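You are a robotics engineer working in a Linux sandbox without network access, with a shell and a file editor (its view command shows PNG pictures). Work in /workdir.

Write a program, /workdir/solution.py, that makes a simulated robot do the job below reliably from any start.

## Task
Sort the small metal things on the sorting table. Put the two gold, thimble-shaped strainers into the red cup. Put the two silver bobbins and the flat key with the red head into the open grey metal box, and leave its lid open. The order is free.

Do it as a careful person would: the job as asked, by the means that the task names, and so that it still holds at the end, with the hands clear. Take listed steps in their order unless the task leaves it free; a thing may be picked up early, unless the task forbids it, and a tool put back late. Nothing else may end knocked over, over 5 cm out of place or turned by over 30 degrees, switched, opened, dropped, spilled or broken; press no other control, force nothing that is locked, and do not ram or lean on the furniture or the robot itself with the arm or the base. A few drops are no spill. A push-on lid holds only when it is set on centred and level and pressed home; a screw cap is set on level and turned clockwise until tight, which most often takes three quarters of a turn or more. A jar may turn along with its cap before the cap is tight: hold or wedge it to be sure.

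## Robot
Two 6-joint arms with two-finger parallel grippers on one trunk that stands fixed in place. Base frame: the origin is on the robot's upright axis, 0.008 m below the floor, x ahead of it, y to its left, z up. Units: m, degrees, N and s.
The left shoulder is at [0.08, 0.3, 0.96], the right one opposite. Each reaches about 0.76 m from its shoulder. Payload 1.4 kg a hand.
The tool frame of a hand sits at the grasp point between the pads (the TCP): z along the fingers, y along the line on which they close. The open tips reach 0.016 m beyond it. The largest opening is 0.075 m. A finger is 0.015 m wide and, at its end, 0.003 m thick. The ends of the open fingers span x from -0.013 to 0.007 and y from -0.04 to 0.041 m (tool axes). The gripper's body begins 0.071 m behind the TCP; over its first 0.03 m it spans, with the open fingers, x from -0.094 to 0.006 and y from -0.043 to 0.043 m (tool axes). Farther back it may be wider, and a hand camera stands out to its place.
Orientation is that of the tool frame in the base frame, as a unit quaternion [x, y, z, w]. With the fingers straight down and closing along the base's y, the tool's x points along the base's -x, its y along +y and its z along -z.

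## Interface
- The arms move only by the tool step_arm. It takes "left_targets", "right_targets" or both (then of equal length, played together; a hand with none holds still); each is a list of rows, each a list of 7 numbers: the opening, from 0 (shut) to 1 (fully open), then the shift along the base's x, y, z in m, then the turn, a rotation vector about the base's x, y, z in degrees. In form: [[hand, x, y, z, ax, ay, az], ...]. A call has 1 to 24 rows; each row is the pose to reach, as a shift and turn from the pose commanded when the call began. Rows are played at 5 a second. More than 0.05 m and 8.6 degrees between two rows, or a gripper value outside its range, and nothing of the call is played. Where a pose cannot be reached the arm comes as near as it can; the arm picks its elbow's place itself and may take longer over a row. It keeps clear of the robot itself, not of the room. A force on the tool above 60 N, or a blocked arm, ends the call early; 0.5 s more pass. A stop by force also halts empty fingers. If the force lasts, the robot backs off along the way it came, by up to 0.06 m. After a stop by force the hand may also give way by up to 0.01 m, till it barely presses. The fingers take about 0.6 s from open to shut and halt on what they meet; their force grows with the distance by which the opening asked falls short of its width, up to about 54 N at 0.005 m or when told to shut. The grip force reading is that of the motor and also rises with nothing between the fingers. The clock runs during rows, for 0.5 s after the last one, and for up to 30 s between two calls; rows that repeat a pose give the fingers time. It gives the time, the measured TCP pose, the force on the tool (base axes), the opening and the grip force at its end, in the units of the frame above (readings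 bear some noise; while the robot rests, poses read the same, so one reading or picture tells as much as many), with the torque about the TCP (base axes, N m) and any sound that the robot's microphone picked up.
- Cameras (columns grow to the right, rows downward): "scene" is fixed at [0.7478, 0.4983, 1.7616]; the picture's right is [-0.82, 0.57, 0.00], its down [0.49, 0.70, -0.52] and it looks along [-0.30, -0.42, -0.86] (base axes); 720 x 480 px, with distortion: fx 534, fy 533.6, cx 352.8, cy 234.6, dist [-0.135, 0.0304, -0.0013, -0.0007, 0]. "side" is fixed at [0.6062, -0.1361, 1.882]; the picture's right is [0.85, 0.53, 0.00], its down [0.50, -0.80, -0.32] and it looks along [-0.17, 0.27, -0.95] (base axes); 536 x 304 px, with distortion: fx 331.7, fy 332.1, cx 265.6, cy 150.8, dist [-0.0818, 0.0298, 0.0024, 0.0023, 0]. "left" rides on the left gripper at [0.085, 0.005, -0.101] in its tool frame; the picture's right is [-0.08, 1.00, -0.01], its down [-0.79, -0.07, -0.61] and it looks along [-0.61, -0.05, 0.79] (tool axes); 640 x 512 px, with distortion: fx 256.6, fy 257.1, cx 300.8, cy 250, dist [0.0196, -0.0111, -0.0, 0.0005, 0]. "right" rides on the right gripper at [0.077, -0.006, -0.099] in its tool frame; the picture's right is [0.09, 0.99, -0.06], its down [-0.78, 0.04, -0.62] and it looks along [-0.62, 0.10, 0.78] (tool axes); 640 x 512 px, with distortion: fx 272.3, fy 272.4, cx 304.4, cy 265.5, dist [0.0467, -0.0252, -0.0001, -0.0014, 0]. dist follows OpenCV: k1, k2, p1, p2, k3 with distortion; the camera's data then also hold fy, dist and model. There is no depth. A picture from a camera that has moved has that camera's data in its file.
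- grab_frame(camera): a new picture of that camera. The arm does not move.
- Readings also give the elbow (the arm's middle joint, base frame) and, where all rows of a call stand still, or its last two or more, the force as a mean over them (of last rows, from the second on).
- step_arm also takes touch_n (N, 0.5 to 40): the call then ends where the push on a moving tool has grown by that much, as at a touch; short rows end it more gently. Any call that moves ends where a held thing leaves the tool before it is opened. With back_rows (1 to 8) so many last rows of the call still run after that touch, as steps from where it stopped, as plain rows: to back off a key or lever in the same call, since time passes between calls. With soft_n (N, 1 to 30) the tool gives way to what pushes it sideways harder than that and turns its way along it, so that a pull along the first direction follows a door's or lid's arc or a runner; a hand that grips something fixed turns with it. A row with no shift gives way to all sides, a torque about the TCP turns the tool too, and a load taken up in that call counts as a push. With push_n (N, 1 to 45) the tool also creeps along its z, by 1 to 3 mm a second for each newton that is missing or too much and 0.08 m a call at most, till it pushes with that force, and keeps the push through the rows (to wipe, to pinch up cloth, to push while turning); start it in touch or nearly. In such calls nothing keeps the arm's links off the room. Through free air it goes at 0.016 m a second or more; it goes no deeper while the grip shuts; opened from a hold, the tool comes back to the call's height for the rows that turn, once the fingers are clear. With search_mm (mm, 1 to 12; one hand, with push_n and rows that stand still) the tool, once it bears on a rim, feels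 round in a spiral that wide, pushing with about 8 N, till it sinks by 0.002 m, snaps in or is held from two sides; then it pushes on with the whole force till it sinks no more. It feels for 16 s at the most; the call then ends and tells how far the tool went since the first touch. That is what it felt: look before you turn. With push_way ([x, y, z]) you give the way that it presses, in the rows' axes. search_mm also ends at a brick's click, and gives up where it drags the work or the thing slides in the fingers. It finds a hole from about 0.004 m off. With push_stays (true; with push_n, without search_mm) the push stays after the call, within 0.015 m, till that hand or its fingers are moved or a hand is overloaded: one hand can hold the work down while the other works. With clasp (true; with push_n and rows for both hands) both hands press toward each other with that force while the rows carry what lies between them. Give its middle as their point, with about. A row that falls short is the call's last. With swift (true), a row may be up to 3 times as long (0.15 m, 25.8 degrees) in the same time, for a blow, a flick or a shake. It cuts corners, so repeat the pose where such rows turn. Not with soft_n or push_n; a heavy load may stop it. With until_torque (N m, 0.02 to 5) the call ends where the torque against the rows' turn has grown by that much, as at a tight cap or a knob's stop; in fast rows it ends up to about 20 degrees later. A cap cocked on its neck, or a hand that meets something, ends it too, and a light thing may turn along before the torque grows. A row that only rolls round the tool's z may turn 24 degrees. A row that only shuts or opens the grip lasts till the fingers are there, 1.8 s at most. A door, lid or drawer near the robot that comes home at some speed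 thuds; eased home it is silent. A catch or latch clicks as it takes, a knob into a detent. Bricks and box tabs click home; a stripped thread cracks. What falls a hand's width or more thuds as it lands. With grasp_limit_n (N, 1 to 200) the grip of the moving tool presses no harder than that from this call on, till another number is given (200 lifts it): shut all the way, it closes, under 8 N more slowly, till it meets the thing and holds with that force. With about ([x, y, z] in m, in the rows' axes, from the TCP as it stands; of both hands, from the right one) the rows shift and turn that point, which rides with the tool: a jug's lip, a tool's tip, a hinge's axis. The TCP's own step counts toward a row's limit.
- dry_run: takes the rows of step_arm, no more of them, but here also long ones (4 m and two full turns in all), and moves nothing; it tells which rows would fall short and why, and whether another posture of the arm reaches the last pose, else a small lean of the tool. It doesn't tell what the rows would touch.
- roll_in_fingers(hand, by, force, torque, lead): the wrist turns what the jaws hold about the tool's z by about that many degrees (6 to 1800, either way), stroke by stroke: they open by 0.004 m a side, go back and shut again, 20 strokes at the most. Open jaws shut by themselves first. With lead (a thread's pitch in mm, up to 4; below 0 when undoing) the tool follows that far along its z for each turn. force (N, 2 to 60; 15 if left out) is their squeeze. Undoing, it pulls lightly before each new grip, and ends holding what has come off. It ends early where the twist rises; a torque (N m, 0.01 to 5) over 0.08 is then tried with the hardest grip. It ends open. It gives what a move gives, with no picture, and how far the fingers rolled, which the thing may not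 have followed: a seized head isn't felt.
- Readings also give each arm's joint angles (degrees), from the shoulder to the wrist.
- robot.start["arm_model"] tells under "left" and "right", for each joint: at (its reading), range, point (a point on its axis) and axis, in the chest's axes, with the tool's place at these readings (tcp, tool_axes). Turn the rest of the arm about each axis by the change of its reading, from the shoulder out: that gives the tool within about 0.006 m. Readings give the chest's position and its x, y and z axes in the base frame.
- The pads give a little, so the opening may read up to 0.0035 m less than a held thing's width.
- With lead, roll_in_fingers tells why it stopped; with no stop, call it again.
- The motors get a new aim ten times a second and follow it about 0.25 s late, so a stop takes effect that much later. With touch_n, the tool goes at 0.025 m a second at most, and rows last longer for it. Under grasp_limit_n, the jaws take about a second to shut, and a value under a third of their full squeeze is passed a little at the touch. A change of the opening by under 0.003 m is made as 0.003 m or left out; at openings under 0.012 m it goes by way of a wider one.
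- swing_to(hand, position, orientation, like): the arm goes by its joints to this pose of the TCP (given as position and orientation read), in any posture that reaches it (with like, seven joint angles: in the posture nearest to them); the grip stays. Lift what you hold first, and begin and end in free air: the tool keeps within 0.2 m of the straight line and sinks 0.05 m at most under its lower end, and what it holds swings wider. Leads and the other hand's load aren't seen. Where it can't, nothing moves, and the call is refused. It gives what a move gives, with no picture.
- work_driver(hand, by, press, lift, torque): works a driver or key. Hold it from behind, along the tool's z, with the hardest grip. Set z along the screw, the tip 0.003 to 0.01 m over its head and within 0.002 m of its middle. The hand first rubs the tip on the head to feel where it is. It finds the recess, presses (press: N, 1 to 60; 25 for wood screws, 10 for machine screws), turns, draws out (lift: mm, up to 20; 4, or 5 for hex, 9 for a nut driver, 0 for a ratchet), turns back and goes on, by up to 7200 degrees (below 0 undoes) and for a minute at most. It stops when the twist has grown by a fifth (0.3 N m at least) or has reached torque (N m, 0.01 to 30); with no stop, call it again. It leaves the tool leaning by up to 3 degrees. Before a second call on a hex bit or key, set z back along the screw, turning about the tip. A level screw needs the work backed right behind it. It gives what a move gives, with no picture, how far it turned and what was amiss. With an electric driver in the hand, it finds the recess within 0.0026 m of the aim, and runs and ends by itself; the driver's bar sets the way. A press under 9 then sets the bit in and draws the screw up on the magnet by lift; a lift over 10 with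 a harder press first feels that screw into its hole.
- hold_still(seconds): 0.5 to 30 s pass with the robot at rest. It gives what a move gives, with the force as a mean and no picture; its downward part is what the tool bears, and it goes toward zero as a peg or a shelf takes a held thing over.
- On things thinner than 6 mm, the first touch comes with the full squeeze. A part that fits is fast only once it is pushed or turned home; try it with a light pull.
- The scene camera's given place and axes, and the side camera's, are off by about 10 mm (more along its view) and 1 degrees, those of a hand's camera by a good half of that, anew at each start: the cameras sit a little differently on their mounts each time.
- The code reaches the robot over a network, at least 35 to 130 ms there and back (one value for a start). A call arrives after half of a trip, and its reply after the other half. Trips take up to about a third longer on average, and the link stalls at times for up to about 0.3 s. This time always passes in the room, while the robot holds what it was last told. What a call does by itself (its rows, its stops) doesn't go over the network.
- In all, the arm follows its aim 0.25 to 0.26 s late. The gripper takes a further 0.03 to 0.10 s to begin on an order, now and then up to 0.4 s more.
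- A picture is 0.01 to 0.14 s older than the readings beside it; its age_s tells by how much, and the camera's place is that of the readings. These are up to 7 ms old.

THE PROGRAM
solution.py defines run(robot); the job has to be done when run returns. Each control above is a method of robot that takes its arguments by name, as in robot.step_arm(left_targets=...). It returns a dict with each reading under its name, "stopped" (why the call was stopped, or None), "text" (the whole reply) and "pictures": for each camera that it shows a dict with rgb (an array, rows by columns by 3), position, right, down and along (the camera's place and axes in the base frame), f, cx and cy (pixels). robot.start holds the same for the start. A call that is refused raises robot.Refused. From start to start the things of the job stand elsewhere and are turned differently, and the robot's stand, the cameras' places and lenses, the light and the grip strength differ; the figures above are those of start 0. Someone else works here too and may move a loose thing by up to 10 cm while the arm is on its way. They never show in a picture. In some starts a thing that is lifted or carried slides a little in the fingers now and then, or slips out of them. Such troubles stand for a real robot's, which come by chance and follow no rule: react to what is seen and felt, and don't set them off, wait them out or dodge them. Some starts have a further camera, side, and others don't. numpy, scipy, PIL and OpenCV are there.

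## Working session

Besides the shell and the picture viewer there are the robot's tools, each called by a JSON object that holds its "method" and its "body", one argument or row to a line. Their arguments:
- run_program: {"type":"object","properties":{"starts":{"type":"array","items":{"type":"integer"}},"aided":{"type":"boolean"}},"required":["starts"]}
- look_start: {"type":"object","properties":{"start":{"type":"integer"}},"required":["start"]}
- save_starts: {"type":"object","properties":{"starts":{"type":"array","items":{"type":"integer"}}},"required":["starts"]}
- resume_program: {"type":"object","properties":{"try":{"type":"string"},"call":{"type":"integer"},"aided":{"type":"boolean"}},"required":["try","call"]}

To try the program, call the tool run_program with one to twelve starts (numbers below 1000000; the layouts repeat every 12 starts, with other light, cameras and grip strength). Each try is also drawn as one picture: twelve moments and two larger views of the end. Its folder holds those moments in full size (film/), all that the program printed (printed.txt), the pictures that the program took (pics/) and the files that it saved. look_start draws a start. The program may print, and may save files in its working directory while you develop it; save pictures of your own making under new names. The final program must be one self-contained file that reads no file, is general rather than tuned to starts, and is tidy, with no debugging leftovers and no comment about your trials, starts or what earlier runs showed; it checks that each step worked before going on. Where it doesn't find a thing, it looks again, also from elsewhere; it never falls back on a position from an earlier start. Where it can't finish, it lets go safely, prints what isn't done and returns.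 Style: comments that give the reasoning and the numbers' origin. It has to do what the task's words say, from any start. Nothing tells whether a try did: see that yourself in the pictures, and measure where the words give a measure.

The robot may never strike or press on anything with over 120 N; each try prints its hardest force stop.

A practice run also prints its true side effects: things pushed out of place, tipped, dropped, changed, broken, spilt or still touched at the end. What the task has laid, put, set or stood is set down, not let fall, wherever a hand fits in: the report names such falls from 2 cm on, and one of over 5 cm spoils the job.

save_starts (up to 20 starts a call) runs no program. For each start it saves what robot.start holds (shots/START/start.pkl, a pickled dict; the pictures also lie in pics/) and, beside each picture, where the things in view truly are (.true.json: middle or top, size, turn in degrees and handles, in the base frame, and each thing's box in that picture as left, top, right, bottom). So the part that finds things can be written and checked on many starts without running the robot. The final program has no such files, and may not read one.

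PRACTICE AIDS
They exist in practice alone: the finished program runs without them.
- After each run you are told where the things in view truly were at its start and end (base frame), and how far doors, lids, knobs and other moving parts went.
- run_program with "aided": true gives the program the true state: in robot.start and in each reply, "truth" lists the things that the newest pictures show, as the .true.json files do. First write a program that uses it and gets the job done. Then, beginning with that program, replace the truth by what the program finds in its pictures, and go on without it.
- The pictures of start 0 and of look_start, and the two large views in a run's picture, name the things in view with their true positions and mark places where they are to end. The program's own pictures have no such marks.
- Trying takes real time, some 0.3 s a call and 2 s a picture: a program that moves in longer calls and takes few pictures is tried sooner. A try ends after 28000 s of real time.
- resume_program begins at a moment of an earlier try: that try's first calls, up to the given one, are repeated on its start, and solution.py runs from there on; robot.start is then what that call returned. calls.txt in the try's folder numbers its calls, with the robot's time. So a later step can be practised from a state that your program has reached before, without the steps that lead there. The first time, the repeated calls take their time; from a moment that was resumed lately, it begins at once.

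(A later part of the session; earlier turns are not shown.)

```bash
cd /workdir && cat src/f_scene.py src/g_plan.py
```

```text
# ------------------------------------------------------------------------------------ the table

CELL = 0.004
SEARCH_X, SEARCH_Y = np.arange(0.25, 0.9, CELL), np.arange(-0.65, 0.65, CELL)  # the arms' reach
HOME = {"strainer": "cup", "key": "box", "bobbin": "box"}
WANTED = {"key": 1, "strainer": 2, "bobbin": 2}  # the easiest to tell first
# Yaws from which an outline is tried. The box faces the robot, or it would hide its own floor.
YAWS = {"key": range(0, 360, 30), "fallen strainer": range(0, 360, 30),
        "fallen bobbin": range(0, 180, 45), "tray": range(0, 180, 10), "box": range(-45, 46, 5)}
# Half length, half width and corner radius of a vessel's wall at its foot, its outward slope,
# its height and the height of its floor.
WALLS = {"box": (0.081, 0.124, 0.006, 0.0, 0.053, 0.002),
         "cup": (0.036, 0.036, 0.036, 0.15, 0.0505, 0.003),
         "tray": (0.061, 0.096, 0.01, 0.15, 0.014, 0.004)}
SEEN, SURE = 0.2, 0.3  # a true outline matches by 0.25 to 0.6, a false one by 0.1 to 0.25


def best_first(things):
    return sorted(things, key=lambda thing: -thing.match)


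def cells_at(height):
    return grid(SEARCH_X, SEARCH_Y, [height]).reshape(len(SEARCH_X), -1, 3)


def plan_distance(points, half_x, half_y, rounding):
    """Signed distance from a rectangle with rounded corners."""
    x, y = np.abs(points[..., 0]) - half_x + rounding, np.abs(points[..., 1]) - half_y + rounding
    return corner_distance(x, y) - rounding


def corner_distance(a, b):
    """Signed distance from where two signed distances, square to each other, are both negative."""
    return np.hypot(np.maximum(a, 0), np.maximum(b, 0)) + np.minimum(np.maximum(a, b), 0)


def wall_distance(vessel, points):
    *plan, slope, height, _ = WALLS[vessel.kind]
    own = vessel.to_own(points)
    across = np.abs(plan_distance(own, *plan) - slope * np.clip(own[..., 2], 0, height)) - 0.0015
    distance = corner_distance(across, own[..., 2] - height)
    if vessel.kind == "box":
        lid = (own - HINGE) @ LID_AXES - [-0.081, 0, 0.016]
        lock = length(own - [-0.08, 0, 0.036]) - 0.012
        lid = corner_distance(plan_distance(lid, 0.085, 0.126, 0), np.abs(lid[..., 2]) - 0.016)
        distance = np.minimum.reduce([distance, lid, lock])
    return distance * vessel.scale


def thing_distance(thing, points):
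    own, distances = thing.to_own(points), []
    for part in SHAPES[thing.shape]:
        half = np.ptp(part, axis=0) / 2
        local = own - part.min(0) - half
        flat = plan_distance(local, half[0], half[1], 0.002 if thing.shape in YAWS else half[0])
        distances.append(corner_distance(flat, np.abs(local[..., 2]) - half[2]))
    return np.min(distances, 0)


def inside(vessel, points):
    return plan_distance(vessel.to_own(points), *WALLS[vessel.kind][:3]) < 0


def blobs(top):
    """How much each cell of a top view differs from nearly all cells 24 mm away from it."""
    top = cv2.GaussianBlur(top, (0, 0), 1)
    ring = [(6, 0), (4, 4), (0, 6), (-4, 4), (-6, 0), (-4, -4), (0, -6), (4, -4)]
    contrast = np.sort([length(top - np.roll(top, way, (0, 1))) for way in ring], 0)[:3].mean(0)
    return contrast / (contrast + 10)


def footprint(kind, yaw):
    """A filter for a top view: the mean within a thing's main part less the mean round it."""
    half_x, half_y, _ = np.ptp(SHAPES[kind][0], axis=0) / 2
    offsets = steps(np.hypot(half_x, half_y) + 0.03, CELL)
    cells = grid(offsets, offsets, [0]).reshape(len(offsets), -1, 3) @ yawed(yaw)
    distance = plan_distance(cells, half_x, half_y, 0 if kind in YAWS else half_x)
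    within, around = distance < 0, np.abs(distance - 0.02) < 0.01
    return within / within.sum() - around / around.sum()


class Scene:
    """The table's height, and the vessels and small things on it as last seen."""

    def __init__(self, views):
        self.vessels, self.things = {}, []
        # Only at the right height do all pictures put the flat tray in the same place.
        heights = np.arange(0.75, 0.95, 0.01)
        votes = [self.votes("tray", views, height) for height in heights]
        self.table = heights[np.argmax([(each ** 3).sum() / (each.sum() + 1) for each in votes])]
        trays = self.search("tray", views, height_spread=0.015)
        if not trays:
            raise Setback("the tray is not to be seen")
        self.table = trays[0].place[2]

    def floor(self, points):
        height = np.full(np.shape(points)[:-1], self.table)
        for kind, vessel in self.vessels.items():
            height += inside(vessel, points) * WALLS[kind][-1]
        return height

    def distance(self, points, but=None):
        """Distance to the nearest wall or thing."""
        return np.min([wall_distance(vessel, points) for vessel in self.vessels.values()]
                      + [thing_distance(thing, points) for thing in self.things if thing is not but],
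                      axis=0)

    def hides(self, points, eye, but=None):
        """Which points the box or the cup hides from a camera."""
        ways = (eye - points) / length(eye - points)[..., None]
        rays = points[..., None, :] + np.arange(0.005, 0.15, 0.005)[:, None] * ways[..., None, :]
        hidden = np.zeros(ways.shape[:-1], bool)
        for kind in self.vessels.keys() - {"tray", but}:
            hidden |= (wall_distance(self.vessels[kind], rays) < 0.001).any(-1)
        return hidden

    def showing(self, thing, views):
        """The nearest of the pictures that show the top of a thing."""
        top = thing.place[None] + UP * np.vstack(SHAPES[thing.shape][:1 if thing.kind in WALLS else 3])[:, 2].max()
        views = [view for view in views if view.shows(view.project(top))[0]
                 and not self.hides(top, view.place, thing.kind)[0]]
        return sorted(views, key=lambda view: length(view.place - thing.place))[:8]

    def is_home(self, thing):
        return bool(inside(self.vessels[HOME[thing.kind]], thing.place))

    @staticmethod
    def votes(kind, views, height):
        """For each cell of the table, the share of the pictures that show a kind's colour there."""
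        cells = cells_at(height)
        votes, voters = 0.0, 0.1 * len(views)
        for view in views:
            pixels = view.project(cells)
            shown = view.shows(pixels)
            vote = shown & view.has_colour(kind, pixels)
            if kind == "bobbin":  # it has no colour of its own, but stands out from what is round it
                vote = vote * blobs(sample(view.lab[FINE], pixels))
            elif kind in ("box", "cup"):  # seen at a slant they cover more than their foot
                vote &= view.has_colour(kind, view.project(cells + 0.04 * UP))
            votes, voters = votes + vote, voters + shown
        return votes / voters

    def settled(self, thing, views, reach, height_spread=0.0):
        """A thing fitted to the pictures within some reach of its place, on what it stands on."""
        small = thing.kind in HOME
        for share in (1, 0.2) if small else (1, 0.5, 0.1):
            if small:
                thing = replace(thing, place=np.append(thing.place[:2], self.floor(thing.place)))
            spread = [reach, reach, height_spread, 8 * (thing.shape in YAWS),
                      0.08 * (not small and thing.kind not in self.vessels)]
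            thing = fit(thing, views, share * np.array(spread), self, *((4, 200) if small else (4, 700)))
        if small and views:  # folds of cloth match any outline somewhat, but do not lie apart
            apart = np.mean([view.evenness(thing, self) for view in views])
            thing = replace(thing, match=thing.match * min(1.0, apart / 0.8))
        return thing

    def search(self, kind, views, near=None, height_spread=0.0):
        """All that looks like a thing of this kind, the best match first."""
        votes = self.votes(kind, views, self.table + 0.007)
        yaws = np.array(YAWS.get(kind, [0]))
        answers = np.array([cv2.filter2D(votes, -1, footprint(kind, yaw)) for yaw in yaws])
        answer, cells = answers.max(0), cells_at(self.table)
        peaks = (answer == ndimage.maximum_filter(answer, 7 if kind in HOME else 15))
        peaks &= answer > 0.06
        if near is not None:
            peaks &= length(cells - near) < 0.15  # things are moved by 0.1 m at most
        scale = self.vessels[kind].scale if kind in self.vessels else 1.0
        guesses = [Thing(kind, place, yaw, scale, strength) for place, yaw, strength
                   in zip(cells[peaks], yaws[answers.argmax(0)[peaks]], answer[peaks])]
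        found = []
        self.guesses = best_first(guesses) #DEV
        for guess in best_first(guesses)[:{"bobbin": 10, "strainer": 5}.get(kind, 3)]:
            nearest = self.showing(guess, views)
            if kind in WALLS:
                found.append(self.settled(guess, nearest, 0.035, height_spread))
                continue
            place = np.append(guess.place[:2], self.floor(guess.place))
            for shape in sorted(SHAPES.keys() & {kind, f"fallen {kind}"}):
                starts = [fit(Thing(shape, place, yaw), nearest[:4],
                              [0.014, 0.014, 0, 15 * (shape in YAWS), 0], self, rounds=3, tries=120)
                          for yaw in YAWS.get(shape, [0])]
                found.append(self.settled(best_first(starts)[0], nearest, 0.008))
        self.last = found #DEV
        return best_first(thing for thing in found if thing.match > SEEN)

    def has_room(self, thing, but=None):
        """Whether a thing could be there, or whether that place is known to be something else."""
        return self.distance(thing.place + 0.004 * UP, but) > 0.006

    def find_again(self, thing, views):
        """A known thing or vessel as fresh pictures show it near its place, or None."""
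        found = [self.settled(thing, views, 0.007)]
        if found[0].match < SURE:
            found += [other for other in self.search(thing.kind, views, thing.place)
                      if thing.kind in WALLS or self.has_room(other, thing)]
        # It takes a clearly better match to believe that it has gone elsewhere.
        best = max(found, key=lambda other: other.match + 0.04 * (other is found[0]))
        dbg('again', thing.shape, thing.place, [(t.shape, np.int32((t.place - thing.place) * 1000).tolist(), round(t.yaw - thing.yaw), round(t.match * 100)) for t in found[:4]]) #DEV
        if best.match < SEEN:
            return None
        self.update(thing, best)
        return best

    def update(self, old, new):
        if old.kind in WALLS:  # what lies in a vessel goes along with it
            self.vessels[old.kind] = new
            if length(new.place - old.place) > 0.01:
                self.things = [replace(thing, place=new.to_base(old.to_own(thing.place)))
                               if inside(old, thing.place) else thing for thing in self.things]
        else:
            self.things = [new if thing is old else thing for thing in self.things]

    def find_all(self, views):
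        """Finds everything afresh. What has been put away may be hidden by its vessel's walls,
        so it is taken to be there still unless it turns up elsewhere."""
        for kind in WALLS:
            known = self.vessels.get(kind)
            if known and self.find_again(known, self.showing(known, views)):
                continue
            found = self.search(kind, views)
            if not found:
                raise Setback(f"the {kind} is not to be seen")
            self.update(known or found[0], found[0])
        put_away, self.things = [thing for thing in self.things if self.is_home(thing)], []
        for kind, count in WANTED.items():
            remembered = [replace(thing, match=SURE) for thing in put_away if thing.kind == kind]
            for thing in best_first(self.search(kind, views) + remembered):
                if self.has_room(thing) and sum(t.kind == kind for t in self.things) < count:
                    self.things.append(thing)
        dbg('all', round(self.table, 4), *[f'\n     {t.shape} {t.place.round(4)} {t.yaw:.0f} {t.scale:.2f} {t.match:.2f}' for t in [*self.vessels.values(), *self.things]]) #DEV


# ------------------------------------------------------------------------------------- planning


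@dataclass(frozen=True)
class Hold:
    """How a shape is taken."""
    point: tuple  # comes to lie between the pads
    width: float
    tips: float  # least height of the fingertips above its foot
    most_tilt: float
    across: tuple = ()  # headings against its yaw, if it is not round


HOLDS = {
    # High on the mesh, so that the fingers need hardly enter the cup.
    "strainer": Hold((0, 0, 0.03), 0.021, 0.015, 55),
    "fallen strainer": Hold((0.002, 0, 0.012), 0.023, 0.002, 50, (0, 180)),
    "bobbin": Hold((0, 0, 0.008), 0.025, 0.002, 30),
    "fallen bobbin": Hold((0, 0, 0.0125), 0.025, 0.002, 40, (0, 90, 180, 270)),
    # The head is 6 mm high, so the tips go down until they rest lightly beside it.
    "key": Hold((0, 0, 0.003), 0.026, -0.002, 18, (0, 180)),
}
SPARE, LET_GO = 0.022, 0.007  # how much wider than a thing the fingers come to it and leave it


@dataclass(frozen=True, eq=False)
class Pose:
    place: np.ndarray
    axes: np.ndarray
    cost: float = 0.0


def hand_balls(arm, gap):
    """Balls (x, y, z, radius in the tool frame) that stand for the fingers, body and camera."""
    shares = np.linspace(0, 1, 8)[:, None, None]
    edges = np.concatenate([FINGER, FINGER[:, 1:3].mean(1, keepdims=True)], 1)
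    finger = np.vstack([(edges[k] * (1 - shares) + edges[k + 1] * shares).reshape(-1, 3)
                        for k in (0, 1)]) + [0, gap / 2, 0]
    fingers = np.pad(np.vstack([finger, finger * [1, -1, 1]]), ((0, 0), (0, 1)))
    body = grid([-0.085, -0.045, -0.003], [-0.036, -0.012, 0.012, 0.036], [-0.068, -0.095], [0.015])
    return np.vstack([fingers, body, [*arm.eye_place, 0.022], [-0.11, 0, -0.16, 0.04]])


def carried(points, place, axes):
    """Points of the tool frame in the base frame, for one pose or many."""
    return place[..., None, :] + points[:, :3] @ np.swapaxes(axes, -1, -2)


def room(scene, balls, place, axes, but=None):
    """How far the hand stays from everything; only the fingers may come down to the floor."""
    points, radii = carried(balls, place, axes), balls[:, 3]
    above = np.where(radii > 0, points[..., 2] - scene.table - 0.004, np.inf)
    return (np.minimum(scene.distance(points, but), above) - radii).min(-1)


def cheapest(arm, places, axes, costs, room_at):
    """Of the poses within reach, the one that costs least once tight room is charged for."""
    order = np.argsort(costs)
    order = order[arm.joints_for(places[order], axes[order])[1]]
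    best = None
    for first in range(0, len(order), 200):
        batch = order[first:first + 200]
        if best and best.cost <= costs[batch[0]]:
            break
        free = room_at(places[batch], axes[batch])
        totals = costs[batch] + (np.maximum(0.01 - free, 0) / 0.004) ** 2
        totals[free < 0.0015] = np.inf
        if totals.min() < (best.cost if best else np.inf):
            best = Pose(places[batch[totals.argmin()]], axes[batch[totals.argmin()]], totals.min())
    if not best:
        raise Setback(f"the {arm.side} hand has no room or reach for it")
    return best


def plan_grip(arm, scene, thing):
    """The pose at which to shut the fingers on a thing."""
    hold, bearing = HOLDS[thing.shape], arm.bearing(thing.place)
    # Far out the fingers cannot point down. Taken at the tilt that its vessel will call for,
    # the thing arrives there level.
    goal = scene.vessels[HOME[thing.kind]].place + 0.05 * UP
    outward = arm.true_pose(arm.reaching(goal, tool_axes(arm.bearing(goal), 12)))[1]
    wish = min(np.degrees(np.arccos(-outward[2, 2])) + 2, hold.most_tilt)
    headings = thing.yaw + np.array(hold.across) if hold.across else bearing + steps(100, 10)
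    heading, skew, tilt, lean = grid(headings, steps(24 * bool(hold.across), 8),
                                     np.arange(-24, 57, 3), steps(32, 4)).T
    axes = tool_axes(heading + skew, tilt, lean)
    places = thing.to_base(hold.point) - axes @ [-0.001, 0, 0.006]
    ends = FINGER[0] + [0, hold.width / 2, 0]
    lowest = carried(np.vstack([ends, ends * [1, -1, 1]]), places, axes)[..., 2].min(1)
    too_deep = np.maximum(thing.place[2] + hold.tips - lowest, 0)
    places += axes[..., 2] / axes[:, 2, 2:] * too_deep[:, None]
    askew = np.abs((heading + skew - bearing + 180) % 360 - 180)
    costs = askew / 60 + np.abs(tilt - wish) / 12 + (skew / 10) ** 2 + np.abs(lean) / 3
    balls = np.vstack([hand_balls(arm, hold.width + spare) for spare in (0, SPARE)])
    return cheapest(arm, places, axes, costs, lambda *pose: room(scene, balls, *pose, thing))


def load_points(thing, grip):
    """A gripped thing's points in the tool frame; the shutting fingers centre it."""
    points = (np.vstack(thing.parts())[::2] - grip.place) @ grip.axes
    middle = (thing.to_base(HOLDS[thing.shape].point) - grip.place) @ grip.axes
    return points - [0, middle[1], 0]


def plan_release(arm, scene, thing, grip):
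    """The pose at which to let go, in its vessel, of a thing that was taken with this grip."""
    vessel = scene.vessels[HOME[thing.kind]]
    bearing = arm.bearing(vessel.place)
    if vessel.kind == "cup":
        # Two collars just fit side by side; the first goes to the far side, out of the way.
        ways = yawed(bearing + np.arange(0, 360, 30))[..., 0]
        spots, first_choice = vessel.place + 0.017 * ways, vessel.place + 0.017 * ways[0]
    else:
        spots = vessel.to_base(grid([-0.04, -0.02, 0, 0.02], steps(0.07, 0.035), [0]))
        first_choice = vessel.to_base([-0.01, -0.035, 0])
    others = [other.place for other in scene.things
              if other is not thing and inside(vessel, other.place)]
    spot_costs = length(spots - first_choice) / (0.2 if others else 0.02)
    for other in others:
        spot_costs += np.maximum(0.065 - length(spots - other), 0) / 0.005
    spot, askew, tip, fall = grid(range(len(spots)), steps(45, 15), np.arange(-30, 46, 3),
                                  np.array([2, 5, 8, 11, 14, 17, 22, 28, 35, 43]) / 1000).T
    heading = np.degrees(np.arctan2(-grip.axes[0, 1], grip.axes[1, 1]))
    motion = yawed(bearing) @ turn(1, -np.radians(tip)) @ yawed(askew - heading)
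    axes, load = motion @ grip.axes, load_points(thing, grip)
    places = spots[spot.astype(int)] + motion @ (grip.place - thing.place)
    places[:, 2] = scene.floor(vessel.place) + fall - (axes[:, 2] @ load.T).min(1)
    costs = (spot_costs[spot.astype(int)] - spot_costs.min() + np.abs(askew) / 45
             + (tip / 18) ** 2 + (fall / 0.01) ** 2)
    balls = hand_balls(arm, HOLDS[thing.shape].width + LET_GO)

    def room_at(*pose):
        beside_load = scene.distance(carried(load, *pose), thing).min(1)
        return np.minimum(room(scene, balls, *pose, thing), 4 * (beside_load + 0.0015))

    return cheapest(arm, places, axes, costs, room_at)
```

```bash
cd /workdir && cat src/h_hand.py src/i_job.py; cat w/rec.py w/mk.sh w/log.py
```

```text
# ----------------------------------------------------------------------------------------- moving

# By how much friction keeps each joint behind its command, whichever way it last went.
FRICTION_LAG = np.radians([0.17, 0.48, 0.43, 0.3, 0.26, 0.24])
BRISK, LADEN, GENTLE = 0.04, 0.025, 0.008  # metres a row
GRIP_FORCE = 20  # ample for a few grams, and kind to the mesh


class Hand:
    """Drives one arm to true poses."""

    def __init__(self, robot, side):
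        self.robot, self.side, self.arm = robot, side, Arm(side, robot.start)
        self.reply, self.lag = robot.start, np.zeros(6)
        self.opening, self.load = WIDEST, None

    def joints(self):
        return inverse(self.side, *read_pose(self.reply, self.side))

    def pose(self):
        return Pose(*self.arm.true_pose(self.joints()))

    def gap(self):
        return self.reply[f"{self.side}_finger_gap"]

    def holds(self):
        return self.opening == 0 and self.gap() > 0.004

    def look(self):
        picture = self.robot.grab_frame(camera=self.side)["pictures"][self.side]
        load = [] if self.load is None else [self.load * 1.15]  # it may have slid a little
        return View(picture, self.arm, finger_parts(self.gap()) + load)

    def play(self, path, **options):
        """Plays joint vectors as rows, each ahead by the friction's lag. Rows count from the
        last command, which is taken to be that far ahead of the reading."""
        for first in range(0, len(path), 24):
            last = self.joints()
            commands = [last + self.lag]
            for joints in path[first:first + 24]:
                self.lag = np.clip(self.lag + 2 * (joints - last), -FRICTION_LAG, FRICTION_LAG)
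                commands.append(joints + self.lag)
                last = joints
            places, axes = forward(self.side, np.array(commands))
            turns = Rotation.from_matrix(axes[1:] @ axes[0].T).as_rotvec(degrees=True)
            rows = np.column_stack([np.full(len(turns), self.opening / WIDEST),
                                    places[1:] - places[0], turns])
            try:
                self.reply = self.robot.step_arm(**{f"{self.side}_targets": rows.tolist()}, **options)
            except self.robot.Refused as refusal:
                raise Setback(str(refusal)) from refusal
            if self.load is not None and not self.holds():
                self.load = None
                raise Setback("it slipped out of the fingers")
            if self.reply["stopped"]:
                self.lag = np.zeros(6)
                raise Setback(f"the arm was stopped: {self.reply['stopped']}")

    def line(self, start, goal):
        """Joints along a straight line of the TCP, the tool turning as the joints would have it."""
        ends = [self.arm.reaching(pose.place, pose.axes) for pose in (start, goal)]
        axes = self.arm.true_pose(np.linspace(*ends, 20))[1]
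        return np.array([self.arm.reaching(*pose)
                         for pose in zip(np.linspace(start.place, goal.place, 20), axes)])

    def move(self, goal, pace=None):
        """Goes straight to a pose, easing in and out."""
        pace = pace or (BRISK if self.load is None else LADEN)
        path = np.vstack([self.joints(), self.line(self.pose(), goal)[1:]])
        places, axes = forward(self.side, path)
        turns = Rotation.from_matrix(axes[1:] @ np.swapaxes(axes[:-1], 1, 2)).magnitude()
        effort = np.maximum(length(np.diff(places, axis=0)) / pace, np.degrees(turns) / 6.5)
        reached = np.append(0, np.cumsum(effort))
        count = int(np.ceil(reached[-1])) + 2
        speeds = np.minimum(3, np.minimum(np.arange(count) + 1, count - np.arange(count)))
        marks = np.append(np.cumsum(speeds) / speeds.sum(), 1) * reached[-1]
        self.play(np.column_stack([np.interp(marks, reached, angles) for angles in path.T]))
        dbg('  move', self.side[0], goal.place, 'err', np.round((self.pose().place - goal.place) * 1000, 1), 'tilt', round(np.degrees(np.arccos(-self.pose().axes[2, 2]))), self.reply[self.side + '_ft_force'], self.gap()) #DEV

    def move_exactly(self, goal, pace=GENTLE):
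        for _ in range(3):
            self.move(goal, pace)
            miss = length(self.pose().place - goal.place)
            if miss < 0.0015:
                return
            if miss > 0.015:
                raise Setback("something is in the hand's way")

    def set_fingers(self, opening):
        self.opening, self.load = opening, None
        self.play([self.joints()] * 3, grasp_limit_n=GRIP_FORCE)


# -------------------------------------------------------------------------------------- the job

# Poses of the left hand as x, y, z, heading and tilt; the right one's are their mirror images.
# They keep a hand's breadth above where the hands start, and work each joint through its range.
PARKED = (0.28, 0.4, 1.03, 20, 15)
SURVEY = [(0.36, 0.36, 1.06, 0, 25), (0.4, 0.42, 1.05, -45, 20), (0.46, 0.33, 1.08, -85, 10),
          (0.44, 0.28, 1.04, -35, 5), (0.5, 0.25, 1.14, 0, 40), (0.46, 0.3, 1.04, 55, 15),
          (0.4, 0.22, 0.99, 0, 10), (0.36, 0.12, 1.1, -15, 30), (0.48, 0.05, 1.06, -80, 20),
          (0.46, -0.06, 1.02, -45, 30), (0.53, 0.06, 1.02, -20, 45), (0.45, 0.1, 1.06, 35, 25)]
# Two shorter rounds, taken in turn, for looking over the table again.
ROUNDS = [[(0.38, 0.38, 1.05, 10, 10), (0.46, 0.3, 1.06, -50, 15), (0.4, 0.15, 1.04, -10, 10),
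           (0.48, 0.02, 1.04, -30, 15)],
          [(0.44, 0.42, 1.05, -30, 10), (0.42, 0.25, 1.02, 0, 0), (0.47, 0.15, 1.06, 45, 15),
           (0.46, 0.05, 1.04, -75, 10)]]
TRAVEL_HEIGHT = 0.072  # of the hand's or its load's lowest point: 15 mm above the box's walls
ATTEMPTS = 24


def mirrored(hand, x, y, z, heading, tilt):
    side = SIDE[hand.side]
    return Pose(np.array([x, y * side, z]), tool_axes(heading * side, tilt))


def has_moved(before, after):
    """Whether a thing is so far from where it was taken to be that the plan has to be made anew."""
    turned = abs((after.yaw - before.yaw + 180) % 360 - 180) * (after.shape in YAWS)
    return length(after.place - before.place) > 0.008 or turned > 8 or after.shape != before.shape


class Job:
    def __init__(self, robot):
        self.hands = [Hand(robot, side) for side in SIDE]
        self.scene, self.busy, self.rounds = None, None, 0

    def raised(self, hand, pose):
        """The same pose, at least so high that nothing on the table but the lid can be hit."""
        balls = self.balls(hand)
        for _ in range(2):  # higher up the hand has to tilt more, which lowers its camera
            place, axes = hand.arm.true_pose(hand.arm.reaching(pose.place, pose.axes))
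            lowest = (carried(balls, place, axes)[:, 2] - balls[:, 3]).min()
            pose = Pose(place + UP * max(self.scene.table + TRAVEL_HEIGHT - lowest, 0), pose.axes)
        return pose

    @staticmethod
    def balls(hand):
        balls = hand_balls(hand.arm, max(hand.gap(), hand.opening))
        return balls if hand.load is None else np.vstack([balls, np.pad(hand.load, ((0, 0), (0, 1)))])

    def rise(self, hand):
        goal = self.raised(hand, hand.pose())
        if goal.place[2] - hand.pose().place[2] > 0.005:
            hand.move(goal, LADEN)

    def travel(self, hand, pose, opening=None):
        """Brings a hand above a pose, round the lid if need be, with the other hand parked."""
        if self.busy not in (hand, None):
            self.park(self.busy)
        self.busy = hand
        if not self.scene:
            hand.move(pose)
            return
        self.rise(hand)
        if opening:
            hand.opening = opening
        start, goal = hand.pose(), self.raised(hand, pose)
        drawn_in = [Pose(np.minimum(end.place, [0.42, 1, 2]), end.axes) for end in (start, goal)]
        for route in ([start, goal], [start, *drawn_in, goal]):
            path = np.vstack([hand.line(*leg) for leg in zip(route, route[1:])])
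            free = room(self.scene, self.balls(hand), *hand.arm.true_pose(path))
            if free.min() >= min(0.01, free[0] - 0.002):
                for stop in route[1:]:
                    hand.move(stop)
                return
        raise Setback("the lid is in the way")

    def park(self, hand):
        self.travel(hand, mirrored(hand, *PARKED))
        self.busy = None

    def pictures_from(self, poses):
        views = []
        for hand in sorted(self.hands, key=lambda hand: hand is not self.busy):
            for pose in poses[::-1] if hand is self.busy else poses:
                self.travel(hand, mirrored(hand, *pose), WIDEST)
                views.append(hand.look())
        return views

    def survey(self):
        """Calibrates the arms and finds the table with all that is on it."""
        for hand in self.hands:
            pose = hand.pose()
            hand.move(Pose(np.maximum(pose.place, [0, -1, 0.98]), pose.axes))
            self.park(hand)
        views = self.pictures_from(SURVEY)
        agreeing = calibrate([hand.arm for hand in self.hands], views)
        dbg('calibrated', agreeing, *[(np.degrees(h.arm.offsets).round(1), h.arm.fingers_seen) for h in self.hands]) #DEV
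        if agreeing < 400:
            raise Setback("the pictures do not agree with each other")
        scene = Scene(views)
        scene.find_all(views)
        self.scene = scene

    def look_round(self):
        self.rounds += 1
        self.scene.find_all(self.pictures_from(ROUNDS[self.rounds % 2]))

    def choose_hand(self, thing):
        offers = []
        for hand in self.hands:
            with suppress(Setback):
                grip = plan_grip(hand.arm, self.scene, thing)
                release = plan_release(hand.arm, self.scene, thing, grip)
                stretch = length(np.array([grip.place, release.place]) - arm_root(hand.side)).sum()
                offers.append((grip.cost + release.cost + stretch / 0.1, hand))
                dbg('offer', hand.side, grip.cost, release.cost, stretch) #DEV
        if not offers:
            raise Setback("neither hand can bring it to its vessel")
        return min(offers, key=lambda offer: offer[0])[1]

    def seen_again(self, hand, thing):
        found = self.scene.find_again(thing, [hand.look()])
        if not found:
            raise Setback(f"the {thing.kind} is no longer where it was")
        return found

    def pick(self, hand, thing):
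        """Grips a thing. Returns it as last seen, and the pose of the grip."""
        for _ in range(4):
            hold, before = HOLDS[thing.shape], thing
            self.travel(hand, plan_grip(hand.arm, self.scene, thing), hold.width + SPARE)
            thing = self.seen_again(hand, thing)
            if has_moved(before, thing):
                continue
            # A last look from just above it, as it may be moved at any time.
            grip, before = plan_grip(hand.arm, self.scene, thing), thing
            hand.move_exactly(Pose(grip.place + 0.028 * UP, grip.axes), LADEN)
            thing = self.seen_again(hand, thing)
            if not has_moved(before, thing):
                break
        else:
            raise Setback("it does not stay in one place")
        goal = Pose(grip.place + thing.place - before.place, grip.axes)
        hand.move_exactly(Pose(goal.place + 0.006 * UP, goal.axes))
        hand.move(goal, GENTLE)
        hand.set_fingers(0)
        dbg('gripped', thing.shape, thing.place, hand.gap(), hand.pose().place - goal.place) #DEV
        if not 0.4 * hold.width < hand.gap() < hold.width + 0.013:
            hand.set_fingers(hold.width + SPARE)
            raise Setback("the fingers missed it")
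        self.scene.things.remove(thing)
        hand.load = load_points(thing, hand.pose())
        return thing, hand.pose()

    def put(self, hand, thing, grip):
        """Carries a gripped thing to its vessel and sets it down inside."""
        for _ in range(4):
            vessel = self.scene.vessels[HOME[thing.kind]]
            self.travel(hand, plan_release(hand.arm, self.scene, thing, grip))
            if not has_moved(vessel, self.seen_again(hand, vessel)):
                break
        else:
            raise Setback(f"the {vessel.kind} does not stay in one place")
        release = plan_release(hand.arm, self.scene, thing, grip)
        hand.move_exactly(self.raised(hand, release))
        hand.move_exactly(Pose(release.place + 0.015 * UP, release.axes))
        hand.move(release, GENTLE)
        motion = release.axes @ grip.axes.T
        spot = hand.pose().place + motion @ (thing.place - grip.place)
        dbg('release', spot, 'fall', carried(hand.load, hand.pose().place, hand.pose().axes)[:, 2].min() - self.scene.floor(spot), 'tip', np.degrees(np.arccos(min(1, motion[2, 2]))).round(), release.cost) #DEV
        hand.set_fingers(hand.gap() + LET_GO)
        thing = replace(thing, place=np.append(spot[:2], self.scene.floor(spot)),
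                        yaw=thing.yaw + np.degrees(np.arctan2(motion[1, 0], motion[0, 0])))
        self.scene.things.append(thing)
        self.rise(hand)
        self.scene.find_again(thing, [hand.look()])

    def sort(self, thing):
        dbg('== sort', thing.shape, thing.place) #DEV
        hand = self.choose_hand(thing)
        thing, grip = self.pick(hand, thing)
        try:
            self.put(hand, thing, grip)
        except Setback:
            if hand.holds():
                self.travel(hand, grip)
                hand.move(Pose(grip.place + 0.003 * UP, grip.axes), GENTLE)
                hand.set_fingers(hand.gap() + LET_GO)
            raise

    def waiting(self):
        """What is still to be sorted: the tall strainers first, as they stand in the hands' way."""
        things = [thing for thing in self.scene.things if not self.scene.is_home(thing)]
        return sorted(things, key=lambda thing: (
            thing.kind != "strainer", length(thing.place - self.scene.vessels[HOME[thing.kind]].place)))

    def missing(self):
        home = Counter(thing.kind for thing in self.scene.things if self.scene.is_home(thing))
        return Counter(WANTED) - home

    def work(self):
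        fresh = False
        for _ in range(ATTEMPTS):
            try:
                if not self.scene:
                    self.survey()
                elif not fresh or not self.waiting():
                    self.look_round()
                    if not self.missing():
                        return
                else:
                    self.sort(self.waiting()[0])
                fresh = True
            except Setback as setback:
                print(f"Setback: {setback}.")
                dbg('SETBACK', setback) #DEV
                fresh = False


def run(robot):
    job = Job(robot)
    job.work()
    if job.busy:
        job.park(job.busy)
    for kind, count in (job.missing() if job.scene else WANTED).items():
        print(f"Not done: {count} x {kind} not in the {HOME[kind]}.")


# ---- development wrapper
import pickle, time, traceback
class _Rec:
    def __init__(s, robot):
        s.robot=robot; s.start=robot.start; s.Refused=robot.Refused; s.f=open('log.pkl','wb'); s.n=0; s.put('start',{},robot.start)
    def put(s,name,kw,r):
        r=dict(r); r['pictures']={k:dict(v,rgb=cv2.imencode('.png',v['rgb'],[cv2.IMWRITE_PNG_COMPRESSION,1])[1]) for k,v in r.get('pictures',{}).items()}
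        pickle.dump((name,kw,r),s.f); s.f.flush()
    def __getattr__(s,name):
        def call(**kw):
            r=getattr(s.robot,name)(**kw); s.n+=1; s.put(name,kw,r)
            odd=[l for l in r['text'].split('\n') if l.split(':')[0] not in s.start and 'mean force' not in l and 'allow a turn' not in l and l!='taken']
            if odd: dbg('  !!',name,odd)
            return r
        return call
_out=None; _rec=None
def dbg(*a):
    global _out
    if _out is None: _out=open('out.txt','w')
    with np.printoptions(precision=4,suppress=True,linewidth=200): print(f'[{_rec.n if _rec else 0}]',*a,file=_out,flush=True)
_run=run
def run(robot):
    global _rec
    _rec=_Rec(robot); t=time.process_time()
    try: _run(_rec)
    finally: dbg('cpu',round(time.process_time()-t))
#!/bin/sh
cd /workdir; cat src/*.py w/rec.py > solution.py; (cat src/*.py; echo; echo 'def dbg(*a):'; echo '    if VERB: print(*a)'; echo 'VERB=[]') > w/sol.py
import pickle,cv2,numpy as np
def load(run,dec=True):
    L=[]
    with open(f'/workdir/runs/{run}/log.pkl','rb') as f:
        while True:
            try: n,kw,r=pickle.load(f)
            except EOFError: break
            if dec:
                for p in r['pictures'].values(): p['rgb']=cv2.imdecode(p['rgb'],cv2.IMREAD_COLOR)
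            L.append((n,kw,r))
    return L
```

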